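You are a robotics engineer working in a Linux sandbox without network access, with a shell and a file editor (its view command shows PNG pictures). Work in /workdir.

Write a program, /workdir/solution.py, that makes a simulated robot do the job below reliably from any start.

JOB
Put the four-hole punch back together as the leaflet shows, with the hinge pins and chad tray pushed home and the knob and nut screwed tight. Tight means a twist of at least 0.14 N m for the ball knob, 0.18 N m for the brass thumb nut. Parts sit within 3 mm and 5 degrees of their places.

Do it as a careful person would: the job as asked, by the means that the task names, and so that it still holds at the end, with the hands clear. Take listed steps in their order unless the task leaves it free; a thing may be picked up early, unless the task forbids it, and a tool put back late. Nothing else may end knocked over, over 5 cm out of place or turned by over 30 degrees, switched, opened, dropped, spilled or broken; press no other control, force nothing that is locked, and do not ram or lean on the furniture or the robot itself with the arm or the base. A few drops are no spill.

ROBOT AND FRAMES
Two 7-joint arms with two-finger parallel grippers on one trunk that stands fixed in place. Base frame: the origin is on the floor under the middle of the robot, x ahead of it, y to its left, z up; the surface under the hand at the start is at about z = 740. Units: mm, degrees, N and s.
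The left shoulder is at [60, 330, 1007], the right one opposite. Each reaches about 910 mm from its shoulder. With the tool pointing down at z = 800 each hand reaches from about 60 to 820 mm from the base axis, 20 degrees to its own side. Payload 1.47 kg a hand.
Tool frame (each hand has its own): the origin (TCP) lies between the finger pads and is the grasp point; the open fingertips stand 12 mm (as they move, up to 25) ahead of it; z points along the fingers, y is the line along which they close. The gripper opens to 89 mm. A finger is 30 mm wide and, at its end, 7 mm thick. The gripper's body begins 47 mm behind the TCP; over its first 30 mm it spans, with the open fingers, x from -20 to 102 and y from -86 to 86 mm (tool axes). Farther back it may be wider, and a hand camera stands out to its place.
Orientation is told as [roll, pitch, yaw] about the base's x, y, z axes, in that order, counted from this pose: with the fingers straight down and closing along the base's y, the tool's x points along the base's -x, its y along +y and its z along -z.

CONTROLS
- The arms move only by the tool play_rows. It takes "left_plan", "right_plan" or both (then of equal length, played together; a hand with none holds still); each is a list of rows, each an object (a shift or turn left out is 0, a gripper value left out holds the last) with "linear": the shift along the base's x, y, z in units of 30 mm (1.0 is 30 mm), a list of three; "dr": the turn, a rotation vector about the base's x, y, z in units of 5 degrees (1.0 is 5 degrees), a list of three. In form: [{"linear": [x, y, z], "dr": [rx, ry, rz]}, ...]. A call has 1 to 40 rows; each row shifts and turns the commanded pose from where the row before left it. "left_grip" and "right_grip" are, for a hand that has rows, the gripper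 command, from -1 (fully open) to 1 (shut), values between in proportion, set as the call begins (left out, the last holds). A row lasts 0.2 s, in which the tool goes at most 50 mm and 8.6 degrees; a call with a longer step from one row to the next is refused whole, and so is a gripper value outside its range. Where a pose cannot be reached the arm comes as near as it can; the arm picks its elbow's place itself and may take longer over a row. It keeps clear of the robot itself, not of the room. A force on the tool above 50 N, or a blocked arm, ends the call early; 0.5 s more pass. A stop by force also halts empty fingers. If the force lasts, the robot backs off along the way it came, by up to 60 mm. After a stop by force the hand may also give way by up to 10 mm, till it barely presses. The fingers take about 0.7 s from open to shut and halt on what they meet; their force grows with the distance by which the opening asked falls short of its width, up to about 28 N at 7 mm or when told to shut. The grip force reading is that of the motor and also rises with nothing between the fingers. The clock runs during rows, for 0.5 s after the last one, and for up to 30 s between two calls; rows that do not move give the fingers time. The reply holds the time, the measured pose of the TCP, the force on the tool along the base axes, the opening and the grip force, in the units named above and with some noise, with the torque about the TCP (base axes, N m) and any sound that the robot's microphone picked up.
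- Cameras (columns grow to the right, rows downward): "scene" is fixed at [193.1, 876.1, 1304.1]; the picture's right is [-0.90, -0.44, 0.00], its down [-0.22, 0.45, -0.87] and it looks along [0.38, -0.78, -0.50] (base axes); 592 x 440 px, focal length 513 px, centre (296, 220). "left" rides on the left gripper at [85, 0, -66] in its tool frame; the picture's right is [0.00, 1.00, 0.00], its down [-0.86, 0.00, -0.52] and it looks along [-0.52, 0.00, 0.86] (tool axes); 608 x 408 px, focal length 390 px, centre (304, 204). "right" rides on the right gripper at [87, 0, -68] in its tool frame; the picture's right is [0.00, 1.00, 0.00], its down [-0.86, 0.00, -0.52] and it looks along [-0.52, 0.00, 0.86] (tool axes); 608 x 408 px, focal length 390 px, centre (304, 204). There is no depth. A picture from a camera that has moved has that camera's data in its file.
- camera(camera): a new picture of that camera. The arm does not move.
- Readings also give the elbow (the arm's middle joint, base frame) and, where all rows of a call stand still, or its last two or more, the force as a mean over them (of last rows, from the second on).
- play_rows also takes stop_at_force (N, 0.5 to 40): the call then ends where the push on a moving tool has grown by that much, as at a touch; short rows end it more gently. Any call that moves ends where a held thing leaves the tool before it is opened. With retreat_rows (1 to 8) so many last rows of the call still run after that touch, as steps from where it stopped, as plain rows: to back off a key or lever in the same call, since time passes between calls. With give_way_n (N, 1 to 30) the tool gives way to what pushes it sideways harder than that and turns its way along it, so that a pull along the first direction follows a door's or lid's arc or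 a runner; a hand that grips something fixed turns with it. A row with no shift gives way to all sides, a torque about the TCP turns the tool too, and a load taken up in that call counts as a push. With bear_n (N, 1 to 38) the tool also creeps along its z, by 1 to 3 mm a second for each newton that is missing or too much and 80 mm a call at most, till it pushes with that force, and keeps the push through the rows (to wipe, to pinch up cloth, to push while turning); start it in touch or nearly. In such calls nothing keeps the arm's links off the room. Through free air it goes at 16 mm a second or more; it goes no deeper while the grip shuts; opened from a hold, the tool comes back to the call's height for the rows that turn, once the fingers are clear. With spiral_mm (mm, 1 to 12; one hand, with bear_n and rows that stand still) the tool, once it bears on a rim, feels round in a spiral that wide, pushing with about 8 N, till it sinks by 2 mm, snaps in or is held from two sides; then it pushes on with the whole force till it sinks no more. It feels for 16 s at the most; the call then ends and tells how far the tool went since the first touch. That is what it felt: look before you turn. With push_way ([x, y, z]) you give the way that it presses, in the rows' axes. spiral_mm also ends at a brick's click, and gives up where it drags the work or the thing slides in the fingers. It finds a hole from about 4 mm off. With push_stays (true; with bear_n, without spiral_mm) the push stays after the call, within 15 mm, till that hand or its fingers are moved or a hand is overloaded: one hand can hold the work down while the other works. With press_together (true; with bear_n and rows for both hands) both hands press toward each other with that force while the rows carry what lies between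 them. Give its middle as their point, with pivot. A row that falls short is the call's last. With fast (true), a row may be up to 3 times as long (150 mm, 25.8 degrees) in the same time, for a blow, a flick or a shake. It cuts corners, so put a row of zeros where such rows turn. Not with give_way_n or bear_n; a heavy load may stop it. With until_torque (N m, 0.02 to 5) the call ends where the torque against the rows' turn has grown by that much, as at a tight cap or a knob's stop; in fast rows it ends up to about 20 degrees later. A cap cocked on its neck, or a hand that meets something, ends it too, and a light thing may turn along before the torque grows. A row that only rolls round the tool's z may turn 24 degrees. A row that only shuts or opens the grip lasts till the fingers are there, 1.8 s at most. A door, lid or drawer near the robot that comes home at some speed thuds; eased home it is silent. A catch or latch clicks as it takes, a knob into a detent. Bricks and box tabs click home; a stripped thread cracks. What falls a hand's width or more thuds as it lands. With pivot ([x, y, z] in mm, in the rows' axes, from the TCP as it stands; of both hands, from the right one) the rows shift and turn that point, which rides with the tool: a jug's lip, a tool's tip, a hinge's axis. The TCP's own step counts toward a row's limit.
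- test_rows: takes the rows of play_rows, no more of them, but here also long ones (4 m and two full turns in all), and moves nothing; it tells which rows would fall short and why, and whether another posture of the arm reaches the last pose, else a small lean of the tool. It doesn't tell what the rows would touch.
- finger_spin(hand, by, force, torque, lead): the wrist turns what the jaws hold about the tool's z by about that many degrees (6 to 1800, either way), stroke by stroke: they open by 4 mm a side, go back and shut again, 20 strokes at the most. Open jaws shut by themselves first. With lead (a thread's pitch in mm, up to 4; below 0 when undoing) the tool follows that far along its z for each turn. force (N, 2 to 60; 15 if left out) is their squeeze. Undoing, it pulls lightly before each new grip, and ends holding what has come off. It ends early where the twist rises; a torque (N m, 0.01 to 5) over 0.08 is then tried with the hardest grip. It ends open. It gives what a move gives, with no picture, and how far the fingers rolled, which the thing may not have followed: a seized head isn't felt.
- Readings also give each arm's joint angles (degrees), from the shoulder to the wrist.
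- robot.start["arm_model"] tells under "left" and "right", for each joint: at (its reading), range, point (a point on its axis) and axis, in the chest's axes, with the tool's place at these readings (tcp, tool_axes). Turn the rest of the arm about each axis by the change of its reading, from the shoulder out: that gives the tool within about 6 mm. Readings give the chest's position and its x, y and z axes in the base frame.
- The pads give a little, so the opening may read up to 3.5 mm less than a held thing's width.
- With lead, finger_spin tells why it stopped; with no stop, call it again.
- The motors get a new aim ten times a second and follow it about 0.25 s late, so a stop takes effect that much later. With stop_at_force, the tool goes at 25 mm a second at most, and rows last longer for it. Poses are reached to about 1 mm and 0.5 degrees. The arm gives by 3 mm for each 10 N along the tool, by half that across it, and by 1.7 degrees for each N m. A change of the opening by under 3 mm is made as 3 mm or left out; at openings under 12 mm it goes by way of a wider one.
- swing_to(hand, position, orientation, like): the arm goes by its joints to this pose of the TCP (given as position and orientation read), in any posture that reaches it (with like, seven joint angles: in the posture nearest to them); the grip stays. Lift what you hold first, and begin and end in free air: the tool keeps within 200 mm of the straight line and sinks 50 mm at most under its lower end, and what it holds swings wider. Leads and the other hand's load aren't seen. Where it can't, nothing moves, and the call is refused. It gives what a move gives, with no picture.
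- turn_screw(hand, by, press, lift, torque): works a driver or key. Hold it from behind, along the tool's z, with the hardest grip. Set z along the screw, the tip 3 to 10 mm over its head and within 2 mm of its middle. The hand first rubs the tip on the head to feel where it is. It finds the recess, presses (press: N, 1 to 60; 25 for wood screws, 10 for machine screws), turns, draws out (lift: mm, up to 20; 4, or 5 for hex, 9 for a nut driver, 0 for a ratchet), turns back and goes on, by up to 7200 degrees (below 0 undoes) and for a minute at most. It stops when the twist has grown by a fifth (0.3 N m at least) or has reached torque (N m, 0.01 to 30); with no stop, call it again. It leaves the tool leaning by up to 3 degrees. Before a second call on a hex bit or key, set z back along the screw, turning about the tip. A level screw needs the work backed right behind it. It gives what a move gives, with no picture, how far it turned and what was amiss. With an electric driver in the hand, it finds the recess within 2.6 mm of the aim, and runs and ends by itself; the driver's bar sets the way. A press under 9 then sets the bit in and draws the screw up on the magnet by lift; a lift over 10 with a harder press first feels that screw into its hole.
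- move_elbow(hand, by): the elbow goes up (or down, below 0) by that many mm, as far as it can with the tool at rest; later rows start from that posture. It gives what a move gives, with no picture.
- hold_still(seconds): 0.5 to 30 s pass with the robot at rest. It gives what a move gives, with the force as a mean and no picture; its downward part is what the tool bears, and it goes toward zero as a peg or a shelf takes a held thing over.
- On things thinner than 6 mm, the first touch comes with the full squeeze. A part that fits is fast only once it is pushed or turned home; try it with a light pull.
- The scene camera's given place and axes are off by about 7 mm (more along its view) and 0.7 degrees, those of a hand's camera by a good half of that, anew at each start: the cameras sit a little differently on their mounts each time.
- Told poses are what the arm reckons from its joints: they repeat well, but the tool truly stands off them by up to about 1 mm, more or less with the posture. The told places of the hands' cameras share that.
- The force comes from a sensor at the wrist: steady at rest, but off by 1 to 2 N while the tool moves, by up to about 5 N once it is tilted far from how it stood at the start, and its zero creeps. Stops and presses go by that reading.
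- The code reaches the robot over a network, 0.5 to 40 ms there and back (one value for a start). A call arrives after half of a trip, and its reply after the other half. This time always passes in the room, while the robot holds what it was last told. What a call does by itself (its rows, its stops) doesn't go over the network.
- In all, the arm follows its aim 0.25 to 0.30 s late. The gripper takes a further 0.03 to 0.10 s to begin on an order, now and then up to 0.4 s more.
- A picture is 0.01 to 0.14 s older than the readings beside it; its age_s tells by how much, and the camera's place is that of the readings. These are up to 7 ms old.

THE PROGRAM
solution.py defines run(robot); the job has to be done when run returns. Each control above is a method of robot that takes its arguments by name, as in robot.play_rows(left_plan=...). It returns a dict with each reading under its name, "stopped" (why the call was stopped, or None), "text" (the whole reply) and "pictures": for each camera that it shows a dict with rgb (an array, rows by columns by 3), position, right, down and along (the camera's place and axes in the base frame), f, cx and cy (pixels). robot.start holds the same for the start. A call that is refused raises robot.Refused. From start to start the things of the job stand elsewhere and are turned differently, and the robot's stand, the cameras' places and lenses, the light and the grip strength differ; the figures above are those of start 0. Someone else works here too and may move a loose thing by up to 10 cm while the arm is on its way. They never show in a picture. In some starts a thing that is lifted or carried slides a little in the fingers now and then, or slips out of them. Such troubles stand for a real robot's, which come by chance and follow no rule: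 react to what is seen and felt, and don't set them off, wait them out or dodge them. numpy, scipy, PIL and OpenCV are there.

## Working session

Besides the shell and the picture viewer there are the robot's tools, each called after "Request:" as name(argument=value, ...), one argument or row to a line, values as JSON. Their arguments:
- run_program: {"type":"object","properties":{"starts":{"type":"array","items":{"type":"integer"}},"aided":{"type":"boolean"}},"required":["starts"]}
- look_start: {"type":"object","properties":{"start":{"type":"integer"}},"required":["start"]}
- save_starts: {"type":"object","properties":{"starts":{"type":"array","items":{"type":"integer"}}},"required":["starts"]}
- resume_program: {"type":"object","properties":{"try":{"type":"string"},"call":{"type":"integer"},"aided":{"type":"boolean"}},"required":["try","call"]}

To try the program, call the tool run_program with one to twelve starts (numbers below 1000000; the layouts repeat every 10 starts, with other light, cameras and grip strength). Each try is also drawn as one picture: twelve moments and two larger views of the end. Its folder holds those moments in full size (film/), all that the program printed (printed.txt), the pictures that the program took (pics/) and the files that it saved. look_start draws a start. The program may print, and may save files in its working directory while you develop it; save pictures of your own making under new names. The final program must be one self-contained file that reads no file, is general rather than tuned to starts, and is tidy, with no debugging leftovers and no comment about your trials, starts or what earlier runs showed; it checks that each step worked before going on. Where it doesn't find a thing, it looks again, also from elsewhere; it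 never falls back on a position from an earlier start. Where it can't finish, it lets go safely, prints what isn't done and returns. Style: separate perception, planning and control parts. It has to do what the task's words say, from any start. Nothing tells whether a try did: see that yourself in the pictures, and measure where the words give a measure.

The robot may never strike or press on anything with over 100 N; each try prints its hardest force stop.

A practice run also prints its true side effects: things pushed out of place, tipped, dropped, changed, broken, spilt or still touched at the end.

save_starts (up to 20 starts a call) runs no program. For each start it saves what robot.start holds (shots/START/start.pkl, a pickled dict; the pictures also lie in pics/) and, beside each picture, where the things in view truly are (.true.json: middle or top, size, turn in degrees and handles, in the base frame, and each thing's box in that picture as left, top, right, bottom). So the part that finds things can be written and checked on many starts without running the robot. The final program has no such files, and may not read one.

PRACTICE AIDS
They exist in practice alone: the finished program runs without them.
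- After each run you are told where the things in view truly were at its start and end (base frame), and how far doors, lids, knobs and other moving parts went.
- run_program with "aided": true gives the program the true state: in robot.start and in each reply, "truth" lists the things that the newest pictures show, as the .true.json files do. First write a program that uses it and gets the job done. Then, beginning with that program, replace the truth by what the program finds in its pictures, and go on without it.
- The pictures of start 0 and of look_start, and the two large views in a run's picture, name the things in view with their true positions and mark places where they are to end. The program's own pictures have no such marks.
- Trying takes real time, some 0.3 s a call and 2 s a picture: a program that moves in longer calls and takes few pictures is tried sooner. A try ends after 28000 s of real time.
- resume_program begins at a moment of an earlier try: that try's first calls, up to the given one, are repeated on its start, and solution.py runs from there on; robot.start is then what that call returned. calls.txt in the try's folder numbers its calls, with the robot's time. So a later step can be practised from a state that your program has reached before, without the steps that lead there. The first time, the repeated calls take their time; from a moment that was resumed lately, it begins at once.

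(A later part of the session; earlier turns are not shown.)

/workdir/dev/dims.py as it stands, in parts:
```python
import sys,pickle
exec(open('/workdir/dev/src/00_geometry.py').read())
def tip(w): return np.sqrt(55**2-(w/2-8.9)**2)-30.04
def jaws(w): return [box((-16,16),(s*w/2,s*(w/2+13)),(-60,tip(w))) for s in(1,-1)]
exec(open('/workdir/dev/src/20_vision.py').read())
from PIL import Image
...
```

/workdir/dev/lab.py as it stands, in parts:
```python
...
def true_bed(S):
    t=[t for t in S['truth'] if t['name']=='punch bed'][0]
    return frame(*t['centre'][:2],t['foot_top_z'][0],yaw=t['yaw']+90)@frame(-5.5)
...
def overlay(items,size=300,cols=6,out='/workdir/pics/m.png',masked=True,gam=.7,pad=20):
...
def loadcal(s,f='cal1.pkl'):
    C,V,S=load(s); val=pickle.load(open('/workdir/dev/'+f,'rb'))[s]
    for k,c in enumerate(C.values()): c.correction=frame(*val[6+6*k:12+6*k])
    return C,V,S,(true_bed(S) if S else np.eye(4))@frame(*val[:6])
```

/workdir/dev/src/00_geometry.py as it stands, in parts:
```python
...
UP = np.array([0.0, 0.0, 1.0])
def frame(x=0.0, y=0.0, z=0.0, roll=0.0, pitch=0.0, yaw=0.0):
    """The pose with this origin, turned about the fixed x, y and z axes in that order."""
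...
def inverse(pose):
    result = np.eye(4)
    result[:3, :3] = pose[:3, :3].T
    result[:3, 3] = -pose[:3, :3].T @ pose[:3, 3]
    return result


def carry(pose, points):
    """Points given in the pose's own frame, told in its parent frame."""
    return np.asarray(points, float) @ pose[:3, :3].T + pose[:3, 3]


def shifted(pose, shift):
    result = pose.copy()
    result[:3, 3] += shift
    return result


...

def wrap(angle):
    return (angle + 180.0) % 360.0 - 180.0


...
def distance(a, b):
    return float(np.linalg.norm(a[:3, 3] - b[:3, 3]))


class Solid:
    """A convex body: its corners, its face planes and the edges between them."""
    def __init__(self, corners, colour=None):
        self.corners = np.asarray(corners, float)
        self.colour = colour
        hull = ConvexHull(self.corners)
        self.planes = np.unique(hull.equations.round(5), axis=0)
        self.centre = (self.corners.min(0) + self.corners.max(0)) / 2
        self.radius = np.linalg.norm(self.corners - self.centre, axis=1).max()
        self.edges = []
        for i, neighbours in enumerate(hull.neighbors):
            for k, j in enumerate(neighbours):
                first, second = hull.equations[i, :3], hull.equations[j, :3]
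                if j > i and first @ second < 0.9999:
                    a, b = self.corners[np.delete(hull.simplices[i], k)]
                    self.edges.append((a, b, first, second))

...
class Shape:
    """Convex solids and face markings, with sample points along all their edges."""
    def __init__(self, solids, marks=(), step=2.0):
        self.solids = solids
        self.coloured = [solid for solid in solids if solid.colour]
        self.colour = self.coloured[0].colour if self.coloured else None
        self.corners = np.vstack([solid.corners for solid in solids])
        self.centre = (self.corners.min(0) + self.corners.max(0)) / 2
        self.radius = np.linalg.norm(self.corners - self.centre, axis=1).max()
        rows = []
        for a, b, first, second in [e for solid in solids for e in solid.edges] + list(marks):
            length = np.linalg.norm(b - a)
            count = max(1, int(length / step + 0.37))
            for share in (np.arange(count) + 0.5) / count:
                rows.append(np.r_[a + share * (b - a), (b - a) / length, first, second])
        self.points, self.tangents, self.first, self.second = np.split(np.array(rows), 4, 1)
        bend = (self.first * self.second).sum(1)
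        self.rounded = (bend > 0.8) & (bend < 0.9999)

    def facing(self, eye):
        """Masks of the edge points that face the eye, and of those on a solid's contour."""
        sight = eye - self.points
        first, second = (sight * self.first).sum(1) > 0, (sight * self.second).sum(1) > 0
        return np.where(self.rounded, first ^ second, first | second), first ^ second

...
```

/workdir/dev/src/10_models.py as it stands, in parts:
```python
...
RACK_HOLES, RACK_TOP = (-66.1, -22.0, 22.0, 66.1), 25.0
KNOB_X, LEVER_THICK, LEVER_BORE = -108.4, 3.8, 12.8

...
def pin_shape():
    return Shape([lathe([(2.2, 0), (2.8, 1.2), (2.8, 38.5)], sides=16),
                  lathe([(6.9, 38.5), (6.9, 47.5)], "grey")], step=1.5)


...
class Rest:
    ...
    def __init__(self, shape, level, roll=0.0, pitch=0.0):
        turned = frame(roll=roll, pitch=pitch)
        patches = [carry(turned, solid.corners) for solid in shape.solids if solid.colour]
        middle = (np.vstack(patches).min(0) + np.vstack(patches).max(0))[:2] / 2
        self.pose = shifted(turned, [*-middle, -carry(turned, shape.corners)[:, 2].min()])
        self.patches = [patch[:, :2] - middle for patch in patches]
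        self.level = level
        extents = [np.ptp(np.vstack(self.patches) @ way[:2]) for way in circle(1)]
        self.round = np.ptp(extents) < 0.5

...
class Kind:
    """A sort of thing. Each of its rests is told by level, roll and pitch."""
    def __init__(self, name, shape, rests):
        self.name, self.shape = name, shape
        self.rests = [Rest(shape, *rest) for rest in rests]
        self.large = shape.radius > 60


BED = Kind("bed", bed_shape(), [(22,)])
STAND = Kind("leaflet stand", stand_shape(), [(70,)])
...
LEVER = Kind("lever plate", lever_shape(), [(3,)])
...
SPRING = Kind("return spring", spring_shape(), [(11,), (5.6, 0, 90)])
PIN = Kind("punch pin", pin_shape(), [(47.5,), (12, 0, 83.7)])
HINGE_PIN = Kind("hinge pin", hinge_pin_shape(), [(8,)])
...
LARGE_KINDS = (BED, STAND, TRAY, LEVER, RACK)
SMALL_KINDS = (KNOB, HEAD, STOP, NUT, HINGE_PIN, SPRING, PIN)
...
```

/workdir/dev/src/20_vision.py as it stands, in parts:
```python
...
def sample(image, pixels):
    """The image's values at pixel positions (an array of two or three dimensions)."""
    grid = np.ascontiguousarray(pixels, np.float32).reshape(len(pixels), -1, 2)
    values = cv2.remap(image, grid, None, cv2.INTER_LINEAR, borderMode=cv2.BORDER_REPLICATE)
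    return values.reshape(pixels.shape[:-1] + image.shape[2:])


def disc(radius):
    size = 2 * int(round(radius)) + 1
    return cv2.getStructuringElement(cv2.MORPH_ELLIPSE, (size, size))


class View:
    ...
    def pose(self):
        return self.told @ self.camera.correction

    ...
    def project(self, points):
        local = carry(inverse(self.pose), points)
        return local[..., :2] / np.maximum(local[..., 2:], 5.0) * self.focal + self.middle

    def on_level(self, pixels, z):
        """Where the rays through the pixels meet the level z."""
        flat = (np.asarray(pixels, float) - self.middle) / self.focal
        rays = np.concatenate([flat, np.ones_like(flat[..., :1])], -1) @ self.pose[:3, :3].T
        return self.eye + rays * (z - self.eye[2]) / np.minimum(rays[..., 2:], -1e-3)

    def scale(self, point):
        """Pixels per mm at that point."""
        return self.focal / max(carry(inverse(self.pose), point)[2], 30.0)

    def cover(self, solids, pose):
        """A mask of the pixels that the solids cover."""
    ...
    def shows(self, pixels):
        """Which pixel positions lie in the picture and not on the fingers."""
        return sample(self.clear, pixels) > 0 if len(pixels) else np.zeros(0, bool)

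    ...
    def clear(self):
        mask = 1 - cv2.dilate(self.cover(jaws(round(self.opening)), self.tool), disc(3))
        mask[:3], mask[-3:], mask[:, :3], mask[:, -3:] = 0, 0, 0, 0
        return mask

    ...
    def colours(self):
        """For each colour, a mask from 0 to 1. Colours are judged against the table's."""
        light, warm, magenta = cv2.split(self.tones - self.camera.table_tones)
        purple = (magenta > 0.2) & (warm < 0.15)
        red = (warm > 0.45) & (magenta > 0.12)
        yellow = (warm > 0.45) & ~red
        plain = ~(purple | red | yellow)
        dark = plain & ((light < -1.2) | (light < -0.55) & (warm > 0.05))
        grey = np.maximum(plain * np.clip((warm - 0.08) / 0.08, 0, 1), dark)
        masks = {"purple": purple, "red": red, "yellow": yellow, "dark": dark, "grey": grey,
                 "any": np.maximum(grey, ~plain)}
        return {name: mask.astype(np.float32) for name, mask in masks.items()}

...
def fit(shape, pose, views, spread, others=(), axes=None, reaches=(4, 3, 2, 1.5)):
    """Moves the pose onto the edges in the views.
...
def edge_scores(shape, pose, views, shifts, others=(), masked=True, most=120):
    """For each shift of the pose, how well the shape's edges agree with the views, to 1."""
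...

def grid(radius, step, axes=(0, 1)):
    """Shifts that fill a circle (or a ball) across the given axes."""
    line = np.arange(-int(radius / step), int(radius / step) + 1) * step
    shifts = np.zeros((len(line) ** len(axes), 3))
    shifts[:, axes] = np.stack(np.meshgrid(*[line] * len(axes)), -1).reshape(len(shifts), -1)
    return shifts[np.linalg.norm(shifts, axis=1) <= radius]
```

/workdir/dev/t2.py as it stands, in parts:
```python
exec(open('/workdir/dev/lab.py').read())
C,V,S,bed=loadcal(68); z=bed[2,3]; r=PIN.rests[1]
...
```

View /workdir/pics/m.png

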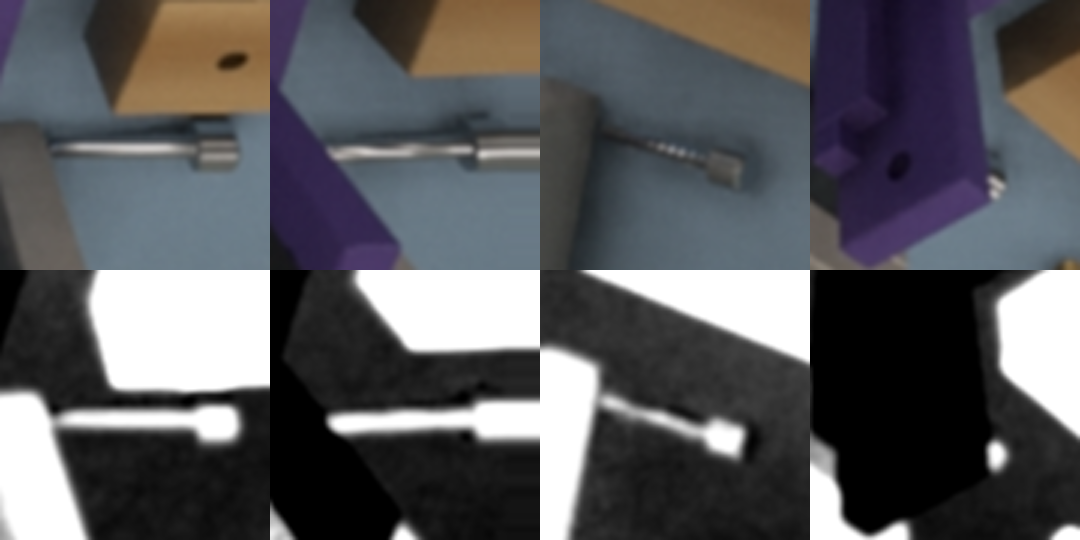

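```bash
cd /workdir/dev; cat > src/25_scene.py <<'EOF'
# ======================================================================================
# Perception: the things on the table
# ======================================================================================

class Thing:
    """A part or an obstacle. A loose one has a rest, a fitted one a place on the bed."""

    def __init__(self, kind, pose, rest=None):
        self.kind, self.shape, self.pose, self.rest = kind, kind.shape, pose, rest
        self.place = None
        self.score = 0.0

    @property
    def centre(self):
        return carry(self.pose, self.shape.centre)

    def shown(self, view):
        """The share of it that lies in the view."""
        return view.shows(view.project(carry(self.pose, self.shape.points[::7]))).mean()


class Chart:
    """Views laid over one another on level planes, less what known things cover."""

    def __init__(self, views, table, centre, half_size):
        self.views, self.table = views, table
        self.corner, self.extent = centre[:2] - half_size, 2 * np.ones(2) * half_size
        self.unexplained = [view.clear.astype(np.float32) for view in views]

    def explain(self, thing):
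        for view, mask in zip(self.views, self.unexplained):
            mask *= 1 - cv2.dilate(view.cover(thing.shape.solids, thing.pose), disc(3))

    def explain_background(self):
        """Leaves out the floor, the wall and whatever else is too wide for a small part."""
        for view, mask in zip(self.views, self.unexplained):
            radius = 30 * view.scale(view.on_level(view.middle, self.table + 30))
            taken = np.uint8(view.colours["any"] > 0.5)
            core = cv2.distanceTransform(taken * np.uint8(mask), cv2.DIST_L2, 3) > radius
            mask *= cv2.distanceTransform(np.uint8(~core), cv2.DIST_L2, 3) > radius + 3

    def layer(self, colour, level, cell):
        """For each cell, the share of the views that show the colour, and whether any sees it."""
        size = (self.extent / cell).astype(int)
        total = np.zeros((size[1], size[0], 2), np.float32)
        for view, mask in zip(self.views, self.unexplained):
            pixels = np.float32(view.middle + [[0, 0], [90, 0], [90, 90], [0, 90]])
            cells = (view.on_level(pixels, self.table + level)[:, :2] - self.corner) / cell
            total += cv2.warpPerspective(cv2.merge([view.colours[colour] * mask, mask]),
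                                         cv2.getPerspectiveTransform(pixels, np.float32(cells)),
                                         tuple(size))
        return total[..., 0] / np.maximum(total[..., 1], 1), total[..., 1] > 0.9

    def candidates(self, kind, least):
        """(score, thing) wherever the footprint of one of the kind's rests fits."""
        cell, step = (4.0, 5) if kind.large else (1.5, 15)
        for rest in kind.rests:
            shown, _ = self.layer(kind.shape.colour, rest.level, cell)
            x, y, width, height = cv2.boundingRect(np.uint8(shown > least))
            if not width:
                continue
            yaws = rest.yaws(step)
            scores = np.array([cv2.filter2D(shown[y:y + height, x:x + width], -1,
                                            stencil(rest, yaw, cell),
                                            borderType=cv2.BORDER_CONSTANT) for yaw in yaws])
            best = scores.max(0)
            for j, i in np.argwhere((best > least) & (best == cv2.dilate(best, disc(6)))):
                spot = frame(*self.corner + cell * np.array([x + i, y + j]), self.table,
                             yaw=yaws[scores[:, j, i].argmax()])
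                yield best[j, i], Thing(kind, spot @ rest.pose, rest)
                if len(yaws) * step == 180:
                    yield best[j, i], Thing(kind, spot @ frame(yaw=180) @ rest.pose, rest)

    def agreement(self, thing):
        """The shares of its footprint, and of a band around the thing, that show its colour."""
        top = shifted(thing.pose @ inverse(thing.rest.pose), thing.rest.level * UP)
        shown, area = np.zeros(2), np.ones(2)
        for view, mask in zip(self.views, self.unexplained):
            if thing.shown(view):
                gap = cv2.distanceTransform(1 - view.cover(thing.shape.solids, thing.pose),
                                            cv2.DIST_L2, 3) / view.scale(thing.centre)
                for k, where in enumerate((view.cover(thing.rest.patches, top) > 0,
                                           (gap > 3) & (gap < 7))):
                    shown[k] += view.colours[thing.shape.colour][where] @ mask[where]
                    area[k] += mask[where].sum()
        return shown / area


@lru_cache(maxsize=None)
def stencil(rest, yaw, cell):
    """A kernel that gives the mean inside a footprint less the mean around it."""
    half = int(max(np.linalg.norm(p.corners, axis=1).max() for p in rest.patches) / cell) + 5
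    inside = np.zeros((8 * half + 4, 8 * half + 4), np.uint8)
    for patch in rest.patches:
        corners = (carry(frame(yaw=yaw), patch.corners)[:, :2] / cell + half) * 4 + 1.5
        cv2.fillConvexPoly(inside, cv2.convexHull(corners.round().astype(np.int32)), 1)
    gap = cv2.distanceTransform(1 - inside, cv2.DIST_L2, 3)
    around = (gap > 4) & (gap < 14)
    kernel = inside / inside.sum() - around / around.sum()
    return np.float32(kernel.reshape(2 * half + 1, 4, -1, 4).sum((1, 3)))


class Scene:
    """What is known of the table and of the things on it."""

    def __init__(self, bed):
        self.bed, self.table = bed, bed.pose[2, 3]
        self.things = [bed]
        self.table_outline = None

    def loose(self, kind):
        return [thing for thing in self.things if thing.kind is kind and thing.rest]

    def near(self, thing, margin=80):
        return [other for other in self.things if other is not thing
                and np.linalg.norm(other.centre - thing.centre)
                < other.shape.radius + thing.shape.radius + margin]

    def move_bed(self, pose):
        self.bed.pose = pose
        for thing in self.things:
            if thing.place is not None:
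                thing.pose = pose @ thing.place

    def settle(self, thing, views):
        """Fits a thing that rests on the table to the views that show it best, and scores it."""
        views = [view for view in views if thing.shown(view) > (0.12 if thing.kind.large else 0.6)]
        views.sort(key=lambda view: -thing.shown(view) * view.scale(thing.centre))
        views, others = views[:8 if thing.kind.large else 4], self.near(thing)
        if views:
            shifts = grid(4, 0.8)
            scores = edge_scores(thing.shape, thing.pose, views, shifts, others)
            start = shifted(thing.pose, shifts[scores.argmax()])
            thing.pose = fit(thing.shape, start, views, (5, 5, 0, 0, 0, 8), others,
                             reaches=(16, 10, 6, 4) * thing.kind.large + (3, 2, 1.5))
        thing.score = edge_score(thing.shape, thing.pose, views, others)

    def admit(self, chart, rivals):
        """Takes in the best of several readings of one patch, if the views bear it out."""
        merits = []
        for thing in rivals:
            self.settle(thing, chart.views)
            fill, spill = chart.agreement(thing)
            clean = thing.kind.large or spill < 0.3 * thing.score
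            merits.append((thing.score + 0.5 * fill - spill)
                          * (thing.score > 0.25 and fill > 0.55 and clean))
        if max(merits, default=0) > 0:
            self.things.append(rivals[np.argmax(merits)])
            chart.explain(self.things[-1])

    def update(self, views, centre, half_size):
        """Forgets what the views show to be gone, and takes in what is new round the centre."""
        chart = Chart(views, self.table, centre, half_size)
        for thing in sorted(self.things, key=lambda t: (bool(t.rest), -t.shape.radius)):
            if (thing.rest and thing.kind not in (BED, STAND)
                    and max(map(thing.shown, views)) > (0.3 if thing.kind.large else 0.9)
                    and chart.misses(thing)):
                self.things.remove(thing)
            else:
                chart.explain(thing)
        for kind in LARGE_KINDS:
            found = [] if self.has(kind) else sorted(chart.candidates(kind, 0.35), key=first)
            for _, thing in found[:-13:-1]:
                if not self.has(kind):
                    self.admit(chart, [thing])
        chart.explain_background()
        found = sorted((c for kind in SMALL_KINDS for c in chart.candidates(kind, 0.5)), key=first)
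        while found:
            best, leader = found[-1]
            group = [c for c in found if np.linalg.norm(c[1].centre[:2] - leader.centre[:2]) < 16]
            found = [c for c in found if c not in group]
            self.admit(chart, [thing for score, thing in group
                               if score > best - 0.2 and chart.suggests(thing)])

    def has(self, kind):
        return any(thing.kind is kind for thing in self.things)

    def map_table(self, views, centre, half_size):
        """Finds the table's outline, and fences off the bulky things on it that aren't known."""
        chart, cell = Chart(views, self.table, centre, half_size), 4.0
        for thing in self.things:
            chart.explain(thing)
        shown, seen = chart.layer("any", 0, cell)
        bare = cv2.morphologyEx(np.uint8(seen & (shown < 0.6)), cv2.MORPH_OPEN, disc(4))
        hull = cv2.convexHull(cv2.findNonZero(bare))
        self.table_outline = np.float32(hull * cell + chart.corner)
        taken = cv2.fillConvexPoly(np.zeros_like(bare), hull, 1) & (shown > 0.6)
        bulky = cv2.morphologyEx(taken, cv2.MORPH_OPEN, disc(5))
        bulky = cv2.dilate(bulky, disc(3)) & taken
        for contour in cv2.findContours(bulky, cv2.RETR_EXTERNAL, cv2.CHAIN_APPROX_SIMPLE)[0]:
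            corners = cv2.approxPolyDP(cv2.convexHull(contour), 1, True)[:, 0] * cell + chart.corner
            fence = Solid([(x, y, z) for x, y in corners for z in (0, FENCE_HEIGHT)])
            self.things.append(Thing(Kind("obstacle", Shape([fence], step=8), []),
                                     frame(z=self.table)))

    def on_table(self, points, margin):
        return all(cv2.pointPolygonTest(self.table_outline, (x, y), True) > margin
                   for x, y in points[:, :2])


EOF
python - <<'EOF'
import re
p='src/25_scene.py'; s=open(p).read()
s=s.replace('''        return shown / area

''','''        return shown / area

    def suggests(self, thing):
        fill, spill = self.agreement(thing)
        return fill > 0.45 and spill < 0.25

    def misses(self, thing):
        """Whether the views show the thing's spot, but not the thing."""
        top = np.r_[thing.centre[:2], self.table + thing.rest.level][None]
        if not thing.kind.large and not any(sample(mask, view.project(top))[0] > 0.9 for
                                            view, mask in zip(self.views, self.unexplained)):
            return False
        fill, spill = self.agreement(thing)
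        return fill - spill < (0.72 if thing.kind.large else 0.3)

''')
open(p,'w').write(s)
p='src/10_models.py'; s=open(p).read()
s=s.replace('''        self.patches = [patch[:, :2] - middle for patch in patches]''','''        self.patches = [Solid((patch - [*middle, 0]) * [1, 1, 0.001]) for patch in patches]''')
s=s.replace("np.vstack(self.patches) @ way[:2]","np.vstack(patches) @ way")
s=s.replace("(2.8, 38.5)], sides=16)",'(2.8, 38.5)], "grey", sides=16)').replace("(12, 0, 83.7)","(8, 0, 83.7)")
s=s.replace('KNOB_X, LEVER','FENCE_HEIGHT = 180.0\nKNOB_X, LEVER',1)
open(p,'w').write(s)
p='src/20_vision.py'; s=open(p).read()
s=s.replace('''def grid(''','''def edge_score(shape, pose, views, others=(), masked=True):
    return float(edge_scores(shape, pose, views, np.zeros((1, 3)), others, masked, 400)[0])


def grid(''')
open(p,'w').write(s)
p='src/00_geometry.py'; s=open(p).read()
s=s.replace('''def wrap(''','''def first(entry):
    return entry[0]


def wrap(''').replace("first, second = hull.equations[i, :3], hull.equations[j, :3]","one, other = hull.equations[i, :3], hull.equations[j, :3]").replace("first @ second < 0.9999","one @ other < 0.9999").replace("(a, b, first, second)","(a, b, one, other)").replace("for a, b, first, second in","for a, b, one, other in").replace("length, first, second]","length, one, other]").replace("first, second = (sight","one, other = (sight").replace("first ^ second, first | second), first ^ second","one ^ other, one | other), one ^ other")
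open(p,'w').write(s)
EOF
cat > t7.py <<'EOF'
exec(open('/workdir/dev/lab.py').read())
out={}
for s in map(int,sys.argv[1:]):
    C,V,S,bed=loadcal(s); V=[V[i] for i in(0,5,6,7,8,9,10,15,16,17,18,19)]
    t=time.time(); sc=Scene(Thing(BED,bed,BED.rests[0])); sc.update(V,bed[:3,3]+[0,40,0],np.array([380,640])); sc.map_table(V,bed[:3,3],np.array([450,800]))
    miss=[(u['name'],u['centre']) for u in S['truth'] if u['name']!='punch bed' and not any(u['name'].endswith(th.kind.name) and np.linalg.norm(u['centre']-th.centre)<4 for th in sc.things)]
    print(s,round(time.time()-t),' '.join(k.name.split()[-1]+':'+','.join('%d'%(th.score*100)+('/%d'%k.rests.index(th.rest) if k.rests.index(th.rest) else '') for th in sc.loose(k)) for k in LARGE_KINDS[1:]+SMALL_KINDS),[carry(inverse(bed),th.centre)[:2].round() for th in sc.things if not th.rest or th.kind is STAND],miss)
    pickle.dump(([(th.kind.name,th.pose,th.kind.rests.index(th.rest) if th.rest else th.shape.corners) for th in sc.things],sc.table_outline),open(f'scene{s}.pkl','wb'))
EOF
python t7.py 60 61 62 63 64 & python t7.py 65 66 67 68 69; wait
```

```text
Traceback (most recent call last):
  File "/workdir/dev/t7.py", line 5, in <module>
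    t=time.time(); sc=Scene(Thing(BED,bed,BED.rests[0])); sc.update(V,bed[:3,3]+[0,40,0],np.array([380,640])); sc.map_table(V,bed[:3,3],np.array([450,800]))
                                                          ~~~~~~~~~^^^^^^^^^^^^^^^^^^^^^^^^^^^^^^^^^^^^^^^^^^
  File "/workdir/dev/src/25_scene.py", line 178, in update
    self.admit(chart, [thing])
    ~~~~~~~~~~^^^^^^^^^^^^^^^^
  File "/workdir/dev/src/25_scene.py", line 155, in admit
    self.settle(thing, chart.views)
    ~~~~~~~~~~~^^^^^^^^^^^^^^^^^^^^
  File "/workdir/dev/src/25_scene.py", line 148, in settle
    reaches=(16, 10, 6, 4) * thing.kind.large + (3, 2, 1.5))
            ~~~~~~~~~~~~~~~^~~~~~~~~~~~~~~~~~
TypeError: can't multiply sequence by non-int of type 'numpy.bool'
Traceback (most recent call last):
  File "/workdir/dev/t7.py", line 5, in <module>
    t=time.time(); sc=Scene(Thing(BED,bed,BED.rests[0])); sc.update(V,bed[:3,3]+[0,40,0],np.array([380,640])); sc.map_table(V,bed[:3,3],np.array([450,800]))
                                                          ~~~~~~~~~^^^^^^^^^^^^^^^^^^^^^^^^^^^^^^^^^^^^^^^^^^
  File "/workdir/dev/src/25_scene.py", line 178, in update
    self.admit(chart, [thing])
    ~~~~~~~~~~^^^^^^^^^^^^^^^^
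  File "/workdir/dev/src/25_scene.py", line 155, in admit
    self.settle(thing, chart.views)
    ~~~~~~~~~~~^^^^^^^^^^^^^^^^^^^^
  File "/workdir/dev/src/25_scene.py", line 148, in settle
    reaches=(16, 10, 6, 4) * thing.kind.large + (3, 2, 1.5))
            ~~~~~~~~~~~~~~~^~~~~~~~~~~~~~~~~~
TypeError: can't multiply sequence by non-int of type 'numpy.bool'
```

```bash
cd /workdir/dev; sed -i 's/self.large = shape.radius > 60/self.large = bool(shape.radius > 60)/' src/10_models.py; export OMP_NUM_THREADS=1; (python t7.py 60 61 62 63 64 2>&1 | tail -8) & python t7.py 65 66 67 68 69 2>&1 | tail -8; wait
```

```text
  File "scipy/spatial/_qhull.pyx", line 356, in scipy.spatial._qhull._Qhull.__init__
scipy.spatial._qhull.QhullError: QH6214 qhull input error: not enough points(2) to construct initial simplex (need 4)

While executing:  | qhull i Qt
Options selected for Qhull 2020.2.r 2020/08/31:
  run-id 1614032019  incidence  Qtriangulate  _pre-merge  _zero-centrum
  _maxoutside  0

65 13 stand:33 tray:63 plate:69 rack:79 knob:76 head:53,50,50,55 stop:73 nut:77 pin:45,42 spring:65,64,69,66 pin:43,55,58,49 [array([192., -63.]), array([  1., 680.]), array([183., 207.])] [('hinge pin', [273.0, 118.0, 741.0])]
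66 12 stand:34 tray:62 plate:69 rack:77 knob:74 head:58,60,58 stop:73 nut:79 pin:38,48 spring:66,62,68,66 pin:38,53,53,55 [array([196., -84.]), array([ 28., 724.]), array([ 87., 633.]), array([215., 182.])] [('punch head', [753.0, -115.0, 743.0]), ('hinge pin', [336.0, 94.0, 738.0])]
67 13 stand:32 tray:66 plate:72 rack:78 knob:76 head:58,58,54/1,59 stop:78 nut:81 pin:46,40 spring:61,66,64 pin:55,50,38,56 [array([185.,  63.]), array([ 74., 664.]), array([ 194., -204.])] [('return spring', [720.0, 73.0, 758.0]), ('hinge pin', [277.0, -145.0, 755.0])]
68 14 stand:36 tray:67 plate:70 rack:78 knob:79 head:60,59,61,56 stop:73 nut:79 pin:48,39 spring:66,62,67,67 pin:57,53,48,25 [array([190., -49.]), array([ 64., 662.])] [('punch pin', [685.0, 272.0, 753.0]), ('hinge pin', [469.0, -164.0, 756.0])]
69 13 stand:32 tray:60 plate:70 rack:82 knob:76,26/2 head:58,52,58,58 stop:70 nut:78 pin:49,42 spring:64,65,65,63 pin:56,61,53 [array([193.,  62.]), array([ 74., 685.]), array([ 208., -192.])] [('punch pin', [714.0, 154.0, 756.0]), ('hinge pin', [469.0, -19.0, 740.0])]
```

```bash
cd /workdir/dev; python - <<'EOF'
p='src/25_scene.py'; s=open(p).read()
s=s.replace('''        cell, step = (4.0, 5) if kind.large else (1.5, 15)
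        for rest in kind.rests:
            shown, _ = self.layer(kind.shape.colour, rest.level, cell)
''','''        cell, step, strictness = (4.0, 5, 4) if kind.large else (1.5, 15, 1)
        for rest in kind.rests:
            shown = self.layer(kind.shape.colour, rest.level, cell)[0] ** strictness
''')
s=s.replace('''            corners = cv2.approxPolyDP(cv2.convexHull(contour), 1, True)[:, 0] * cell + chart.corner
            fence = Solid([(x, y, z) for x, y in corners for z in (0, FENCE_HEIGHT)])
            self.things.append(Thing(Kind("obstacle", Shape([fence], step=8), []),
                                     frame(z=self.table)))
''','''            if cv2.contourArea(contour) > 50:
                corners = cv2.convexHull(contour)[:, 0] * cell + chart.corner
                fence = Solid([(x, y, z) for x, y in corners for z in (0, FENCE_HEIGHT)])
                kind = Kind("obstacle", Shape([fence], step=8), [])
                self.things.append(Thing(kind, frame(z=self.table)))
''')
s=s.replace("(shown < 0.6)","(shown < 0.8)").replace("(shown > 0.6)","(shown > 0.8)")
open(p,'w').write(s)
EOF
sed -i "s/miss=\[(u\['name'\],u\['centre'\]) for/miss=[(u['name'],u['centre'],min([round(np.linalg.norm(u['centre']-th.centre),1) for th in sc.things])) for/" t7.py
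export OMP_NUM_THREADS=1; (python t7.py 60 61 62 63 64 2>&1 | tail -8) & python t7.py 65 66 67 68 69 2>&1 | tail -8; wait
```

```text
65 12 stand:61 tray:63 plate:69 rack:79 knob:76 head:53,50,55,50 stop:73 nut:77 pin:45,42 spring:69,65,64,66 pin:43,55,58,49 [array([188.,   8.]), array([  1., 680.])] [('hinge pin', [273.0, 118.0, 741.0], np.float64(23.6))]
66 11 stand:68 tray:62 plate:69 rack:77 knob:74 head:58,60,58,54 stop:73 nut:79 pin:38,48 spring:66,62,68,66 pin:38,53,53,55 [array([197., -18.]), array([ 28., 726.]), array([ 87., 633.])] [('hinge pin', [336.0, 94.0, 738.0], np.float64(23.5))]
67 12 stand:57 tray:66 plate:72 rack:78 knob:76 head:58,58,54/1,59 stop:78 nut:81 pin:46,40 spring:62,61,64,66 pin:55,50,38,56 [array([183., -12.]), array([ 72., 664.])] [('hinge pin', [277.0, -145.0, 755.0], np.float64(24.0))]
68 13 stand:63 tray:67 plate:70 rack:78 knob:79 head:60,59,61,57 stop:73 nut:79 pin:48,39 spring:66,62,67,67 pin:57,53,48,25 [array([190., -22.]), array([ 64., 666.])] [('punch pin', [685.0, 272.0, 753.0], np.float64(87.0)), ('hinge pin', [469.0, -164.0, 756.0], np.float64(23.6))]
69 13 stand:54 tray:60 plate:70 rack:82 knob:76,26/2 head:58,52,58,58 stop:70 nut:78 pin:49,42 spring:64,65,65,63 pin:42,56,61,53 [array([193.,  10.]), array([ 72., 685.])] [('hinge pin', [469.0, -19.0, 740.0], np.float64(23.5))]
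60 13 stand:51 tray:61 plate:70 rack:77 knob:74 head:54,55,59,56 stop:71 nut:72 pin:40,41 spring:60,64,61,57 pin:35,40,54,26 [array([185.,   3.]), array([ 75., 737.]), array([ 93., 638.])] [('hinge pin', [359.0, -25.0, 738.0], np.float64(24.2))]
61 12 stand:47 tray:67 plate:70 rack:75 knob:77 head:59,59,56,58 stop:70 nut: pin:40,50 spring:67,61,63,63 pin:47,57,47,45 [array([192.,   2.]), array([ 98., 686.])] [('hinge pin', [296.0, -99.0, 750.0], np.float64(24.4))]
62 13 stand:54 tray:63 plate:72 rack:79 knob:76 head:61,58,60,61 stop:73 nut:74 pin:40,45 spring:64,64,63,63 pin:58,58,58,33 [array([185.,   6.]), array([ 43., 668.])] [('hinge pin', [426.0, 109.0, 744.0], np.float64(23.9))]
63 12 stand:55 tray:60 plate:71 rack:78 knob:77 head:58,53,61,62 stop:69 nut:79 pin:44,32 spring:67,64,66,67 pin:52,55,54,51 [array([195.,   9.]), array([ 65., 689.])] [('hinge pin', [339.0, 132.0, 744.0], np.float64(24.1))]
64 12 stand:57 tray:64 plate:69 rack:78 knob:75 head:62,55,55,61 stop:78 nut:77 pin:37,45 spring:62,64,66,58 pin:38,50,48 [array([184., -29.]), array([ 41., 669.])] [('punch pin', [818.0, 264.0, 768.0], np.float64(127.7)), ('hinge pin', [386.0, 78.0, 752.0], np.float64(23.9))]
```

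```bash
cd /workdir/dev; python - <<'EOF'
p='src/25_scene.py'; s=open(p).read()
s=s.replace('''    def shown(self, view):''','''    @property
    def spot(self):
        """The level frame on the table under the middle of a loose thing's footprint."""
        return self.pose @ inverse(self.rest.pose)

    def shown(self, view):''')
s=s.replace("np.linalg.norm(c[1].centre[:2] - leader.centre[:2]) < 16","distance(c[1].spot, leader.spot) < 22")
s=s.replace("shifted(thing.pose @ inverse(thing.rest.pose), thing.rest.level * UP)","shifted(thing.spot, thing.rest.level * UP)")
s=s.replace("top = np.r_[thing.centre[:2], self.table + thing.rest.level][None]","top = carry(thing.spot, [thing.rest.level * UP])")
open(p,'w').write(s)
EOF
cat > t8.py <<'EOF'
exec(open('/workdir/dev/lab.py').read())
LOG=[]; ims=[]
oa=Scene.admit
def admit(self,chart,rivals):
    n=len(self.things); ag={}
    for t in rivals: self.settle(t,chart.views); ag[t]=chart.agreement(t)
    oa(self,chart,rivals)
    if rivals and (len(self.things)==n or self.things[-1].score<.34) and not rivals[0].kind.large:
        t=max(rivals,key=lambda t:t.score)
        if t.score>.15:
            print(len(ims)//2,'ACC' if len(self.things)>n else 'rej',t.kind.name,t.kind.rests.index(t.rest),t.centre[:2].round(),round(t.score,2),ag[t])
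            vs=sorted(chart.views,key=lambda v:-t.shown(v)*v.scale(t.centre)); ims.extend((t.shape,t.pose,v) for v in (vs[0],vs[1] if t.shown(vs[1])>.3 else vs[0]))
Scene.admit=admit
for s in map(int,sys.argv[1:]):
    C,V,S,bed=loadcal(s); V=[V[i] for i in(0,5,6,7,8,9,10,15,16,17,18,19)]; print(s)
    sc=Scene(Thing(BED,bed,BED.rests[0])); sc.update(V,bed[:3,3]+[0,40,0],np.array([380,640]))
overlay(ims[:40],130,10,pad=40)
EOF
python t8.py 61 64 68 69
```

```text
61
0 rej punch head 3 [875. 549.] 0.17 [0.99 0.  ]
1 rej punch pin 0 [285. 572.] 0.15 [0.71 0.14]
2 rej punch head 5 [671. 508.] 0.16 [0.96 0.17]
3 rej punch pin 0 [462. 524.] 0.15 [0.68 0.16]
4 rej punch pin 1 [873. 406.] 0.22 [0.91 0.22]
5 rej punch pin 1 [504. 567.] 0.24 [0.78 0.24]
6 rej punch head 3 [605. 540.] 0.48 [0.9  0.23]
7 rej punch head 3 [455. 559.] 0.24 [0.48 0.02]
8 rej punch pin 0 [598. 578.] 0.22 [0.98 0.2 ]
9 rej punch head 5 [597. 519.] 0.26 [0.91 0.21]
10 rej punch pin 1 [501. 588.] 0.33 [0.71 0.16]
11 rej punch pin 1 [457. 593.] 0.35 [0.72 0.14]
64
12 rej punch pin 0 [819. 265.] 0.24 [0.82 0.  ]
13 rej punch pin 1 [916. 238.] 0.21 [1.  0.2]
14 rej punch pin 0 [305. 681.] 0.21 [0.96 0.21]
15 rej punch pin 1 [519. 665.] 0.29 [0.57 0.29]
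16 rej punch pin 1 [475. 643.] 0.15 [0.95 0.25]
17 rej punch pin 0 [617. 659.] 0.18 [0.79 0.29]
18 rej punch head 4 [613. 663.] 0.26 [0.56 0.08]
19 rej punch pin 1 [519. 644.] 0.18 [0.91 0.2 ]
68
20 rej ball knob 0 [690. 679.] 0.21 [0.96 0.14]
21 rej ball knob 0 [650. 607.] 0.2 [0.99 0.21]
22 rej punch pin 1 [486. 657.] 0.35 [0.87 0.2 ]
23 rej punch pin 1 [440. 656.] 0.37 [0.87 0.24]
24 rej punch pin 1 [868. 670.] 0.19 [0.89 0.23]
25 rej punch pin 1 [682. 271.] 0.18 [0.49 0.05]
26 ACC punch pin 0 [582. 656.] 0.25 [0.72 0.02]
27 rej punch pin 1 [489. 636.] 0.2 [0.87 0.22]
28 rej punch pin 1 [ 309. -344.] 0.2 [0.69 0.22]
29 rej punch pin 1 [578. 626.] 0.21 [0.62 0.12]
69
30 rej punch pin 0 [343. 557.] 0.17 [0.84 0.1 ]
31 rej punch pin 0 [732. 479.] 0.27 [0.99 0.13]
32 rej punch pin 0 [558. 523.] 0.23 [0.99 0.19]
33 rej punch head 1 [515. 536.] 0.18 [0.55 0.01]
34 rej punch pin 0 [294.  50.] 0.15 [0.9  0.06]
35 ACC ball knob 2 [651. 511.] 0.27 [0.61 0.02]
36 rej punch pin 1 [558. 566.] 0.34 [0.78 0.16]
37 rej punch pin 0 [653. 539.] 0.22 [0.94 0.25]
```

View /workdir/pics/m.png

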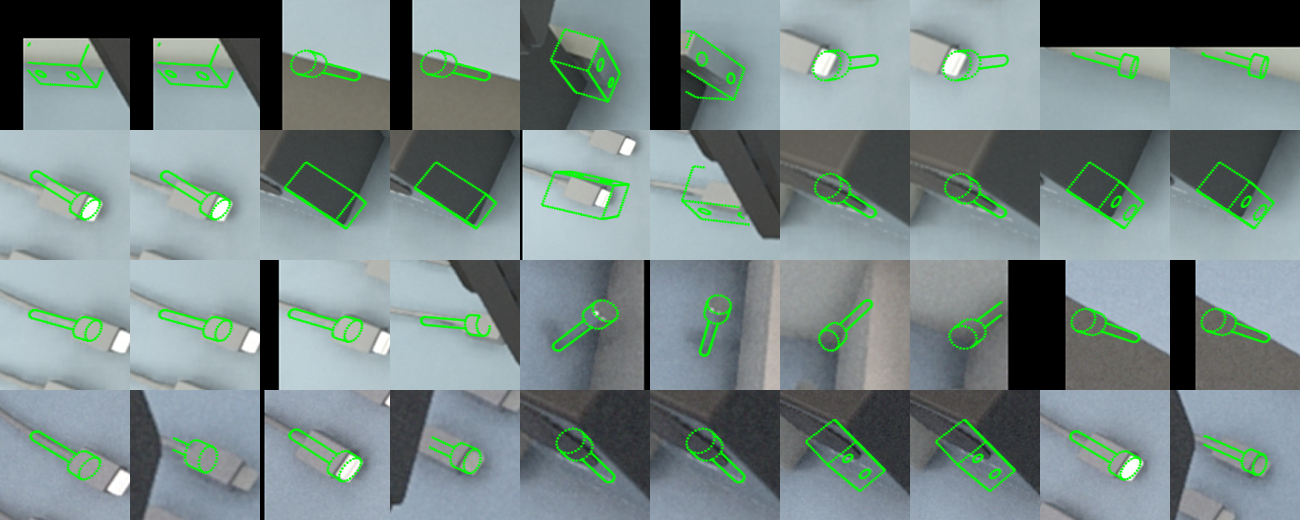

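```bash
cd /workdir/dev; python - <<'EOF'
p='src/25_scene.py'; s=open(p).read()
s=s.replace('''    def explain_background(self):
        """Leaves out the floor, the wall and whatever else is too wide for a small part."""
        for view, mask in zip(self.views, self.unexplained):
            radius = 30 * view.scale(view.on_level(view.middle, self.table + 30))
            taken = np.uint8(view.colours["any"] > 0.5)
            core = cv2.distanceTransform(taken * np.uint8(mask), cv2.DIST_L2, 3) > radius
            mask *= cv2.distanceTransform(np.uint8(~core), cv2.DIST_L2, 3) > radius + 3

''','')
s=s.replace('''        chart.explain_background()
        found = sorted((c for kind in SMALL_KINDS for c in chart.candidates(kind, 0.5)), key=first)
''','''        if self.table_outline is None:
            self.map_table(views, centre, half_size + 150)
        found = sorted((c for kind in SMALL_KINDS for c in chart.candidates(kind, 0.5)
                        if self.in_the_open(c[1].spot[None, :3, 3], 6)), key=first)
''')
s=s.replace('''    def on_table(self, points, margin):
        return all(cv2.pointPolygonTest(self.table_outline, (x, y), True) > margin
                   for x, y in points[:, :2])
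''','''    def in_the_open(self, points, margin):
        """Whether the points lie that far from the table's edge and from the fences."""
        return (all(cv2.pointPolygonTest(self.table_outline, (x, y), True) > margin
                    for x, y in points[:, :2])
                and all(fence.shape.gap(points * [1, 1, 0], margin) >= margin
                        for fence in self.fences))
''')
s=s.replace('''                self.things.append(Thing(kind, frame(z=self.table)))
''','''                self.fences.append(Thing(kind, frame(z=self.table)))
        self.things += self.fences
''').replace("self.table_outline = None","self.table_outline, self.fences = None, []")
s=s.replace('''            clean = thing.kind.large or spill < 0.3 * thing.score
            merits.append((thing.score + 0.5 * fill - spill)
                          * (thing.score > 0.25 and fill > 0.55 and clean))
''','''            plausible = (thing.score > (0.15 if thing.kind is PIN else 0.3) and fill > 0.45
                         and (thing.kind.large or spill < 0.3 * thing.score))
            usual = thing.rest is thing.kind.rests[0]
            merits.append(plausible * (thing.score + 0.5 * fill - spill + 0.02 * usual))
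''')
s=s.replace("return fill > 0.45 and spill < 0.25","return fill > 0.45 and spill < 0.22")
open(p,'w').write(s)
EOF
export OMP_NUM_THREADS=1; (python t7.py 60 61 62 63 64 2>&1 | tail -8) & python t7.py 65 66 67 68 69 2>&1 | tail -8; wait; P=../runs/008_start61/pics; python mont.py -r -s 0.55 -c 4 $(ls $P/*right.png | tail -5) $(ls $P/*left.png | tail -5| head -3)
```

```text
65 11 stand:61 tray:63 plate:69 rack:79 knob:76 head:53,50,55,50 stop:73 nut:77 pin:45,51 spring:69,65,64,66 pin:43,55,58,49 [array([188.,   8.]), array([  0., 686.]), array([  0., 686.])] []
66 10 stand:68 tray:62 plate:69 rack:77 knob: head:58,60,58,54 stop:73 nut:79 pin:48,48 spring:66,62,68,66 pin:38,53,53,55 [array([197., -18.]), array([ 28., 728.]), array([ 87., 635.]), array([ 28., 728.]), array([ 87., 635.])] []
67 11 stand:57 tray:66 plate:72 rack:78 knob:76 head:58,58,54/1,59 stop:78 nut:81 pin:46,54 spring:62,61,64,66 pin:55,50,38,56 [array([183., -12.]), array([ 74., 664.]), array([ 74., 664.])] []
68 9 stand:63 tray:67 plate:70 rack:78 knob:79 head:60,59,61,57 stop:73 nut:79 pin:48,49 spring:66,62,67,67 pin:57,53,48,18/1 [array([190., -22.]), array([ 64., 664.]), array([ 64., 664.])] []
69 11 stand:54 tray:60 plate:70 rack:82 knob:76 head:58,52,58,58 stop:70 nut:78 pin:49,51 spring:64,65,65,63 pin:42,56,61,53,15 [array([193.,  10.]), array([ 72., 685.]), array([ 72., 685.])] []
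60 13 stand:51 tray:61 plate:70 rack:77 knob:74 head:54,55,59,56 stop:71 nut:72 pin:52,41 spring:60,64,61,57 pin:35,40,54,26 [array([185.,   3.]), array([ 77., 741.]), array([ 95., 640.]), array([ 77., 741.]), array([ 95., 640.])] []
61 11 stand:47 tray:67 plate:70 rack:75 knob:77 head:59,59,56,58 stop:70 nut: pin:51,50 spring:67,61,63,63 pin:47,57,47,45 [array([192.,   2.]), array([ 98., 684.]), array([ 98., 684.])] []
62 10 stand:54 tray:63 plate:72 rack:79 knob:76 head:61,58,60,61 stop:73 nut:74 pin:51,45 spring:64,64,63,63 pin:58,58,58,33 [array([185.,   6.]), array([ 43., 668.]), array([ 43., 668.])] []
63 10 stand:55 tray:60 plate:71 rack:78 knob:77 head:58,53,61,62 stop:69 nut:79 pin:44,46 spring:67,64,66,67 pin:52,55,54,51 [array([195.,   9.]), array([ 67., 697.]), array([ 67., 697.])] []
64 10 stand:57 tray:64 plate:69 rack:78 knob:75 head:62,55,55,61 stop:78 nut:77 pin:52,45 spring:62,64,66,58 pin:24,38,50,48 [array([184., -29.]), array([ 43., 677.]), array([ 43., 677.])] []
```

View /workdir/pics/m.png

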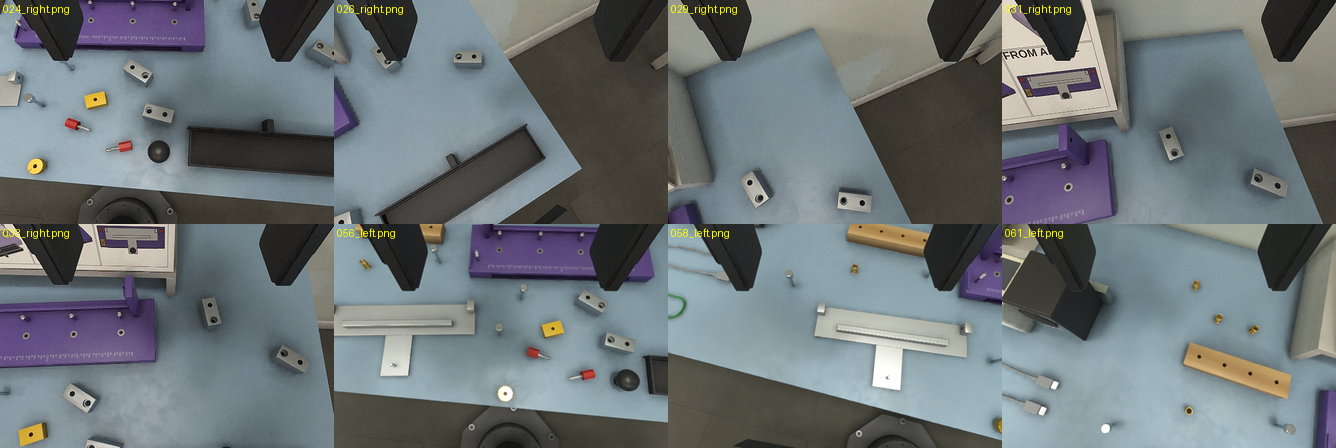

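```bash
cd /workdir/dev; python - <<'EOF'
p='src/20_vision.py'; s=open(p).read()
s=s.replace('''        masks = {"purple": purple, "red": red, "yellow": yellow, "dark": dark, "grey": grey,
                 "any": np.maximum(grey, ~plain)}''','''        glare = (self.rgb[..., :2].min(2) > 0.93 * self.rgb.max()) & (light > 0.3)
        masks = {"purple": purple, "red": red, "yellow": np.maximum(yellow, 0.5 * glare),
                 "dark": dark, "grey": grey, "any": np.maximum(grey, ~plain)}''')
open(p,'w').write(s)
p='src/25_scene.py'; s=open(p).read()
s=s.replace("spill < 0.3 * thing.score))","spill < 0.05 + 0.8 * thing.score ** 2))").replace("spill < 0.22","fill - spill > 0.4")
open(p,'w').write(s)
EOF
sed -i 's/; sc.map_table.*//' t7.py; sed -i 's/t.score>.15/t.score>.3/' t8.py
export OMP_NUM_THREADS=1; (python t7.py 60 61 62 63 64 2>&1 | tail -8) & python t7.py 65 66 67 68 69 2>&1 | tail -8; wait
```

```text
65 11 stand:61 tray:63 plate:69 rack:79 knob:76 head:53,50,55,50 stop:73 nut:77 pin:45,51 spring:69,65,64,66 pin:43,55,58,49 [array([188.,   8.]), array([  0., 686.])] []
66 10 stand:68 tray:62 plate:69 rack:77 knob:74 head:58,60,58,54 stop:73 nut:79 pin:48,48 spring:66,62,68,66 pin:38,53,53,55 [array([197., -18.]), array([ 28., 728.]), array([ 87., 635.])] []
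67 10 stand:57 tray:66 plate:72 rack:78 knob:76 head:58,58,54/1,59 stop:78 nut:81 pin:46,54 spring:62,61,64,66 pin:55,50,38,56,34/1,36/1 [array([183., -12.]), array([ 74., 664.])] []
68 10 stand:63 tray:67 plate:70 rack:78 knob:79 head:60,59,61,57 stop:73 nut:79 pin:48,49 spring:66,62,67,67 pin:57,53,48,18/1 [array([190., -22.]), array([ 64., 664.])] []
69 10 stand:54 tray:60 plate:70 rack:82 knob:76 head:58,52,58,58 stop:70 nut:78 pin:49,51 spring:64,65,65,63 pin:42,56,61,53,15 [array([193.,  10.]), array([ 72., 685.])] []
60 12 stand:51 tray:61 plate:70 rack:77 knob:74 head:54,55,59,56 stop:71 nut:72 pin:52,41 spring:60,64,61,57 pin:35,40,54,26 [array([185.,   3.]), array([ 77., 741.]), array([ 95., 640.])] []
61 11 stand:47 tray:67 plate:70 rack:75 knob:77 head:59,59,56,58 stop:70 nut:76 pin:51,50 spring:67,61,63,63 pin:47,57,47,45,34/1 [array([192.,   2.]), array([ 98., 684.])] []
62 11 stand:54 tray:63 plate:72 rack:79 knob:76 head:61,58,60,61 stop:73 nut:74 pin:51,45 spring:64,64,63,63 pin:58,58,58,33 [array([185.,   6.]), array([ 43., 668.])] []
63 11 stand:55 tray:60 plate:71 rack:78 knob:77 head:58,53,61,62 stop:69 nut:79 pin:44,46 spring:67,64,66,67 pin:52,55,54,51 [array([195.,   9.]), array([ 67., 697.])] []
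64 9 stand:57 tray:64 plate:69 rack:78 knob:75 head:62,55,55,61 stop:78 nut:77 pin:52,45 spring:62,64,66,58 pin:24,38,50,48 [array([184., -29.]), array([ 43., 677.])] []
```

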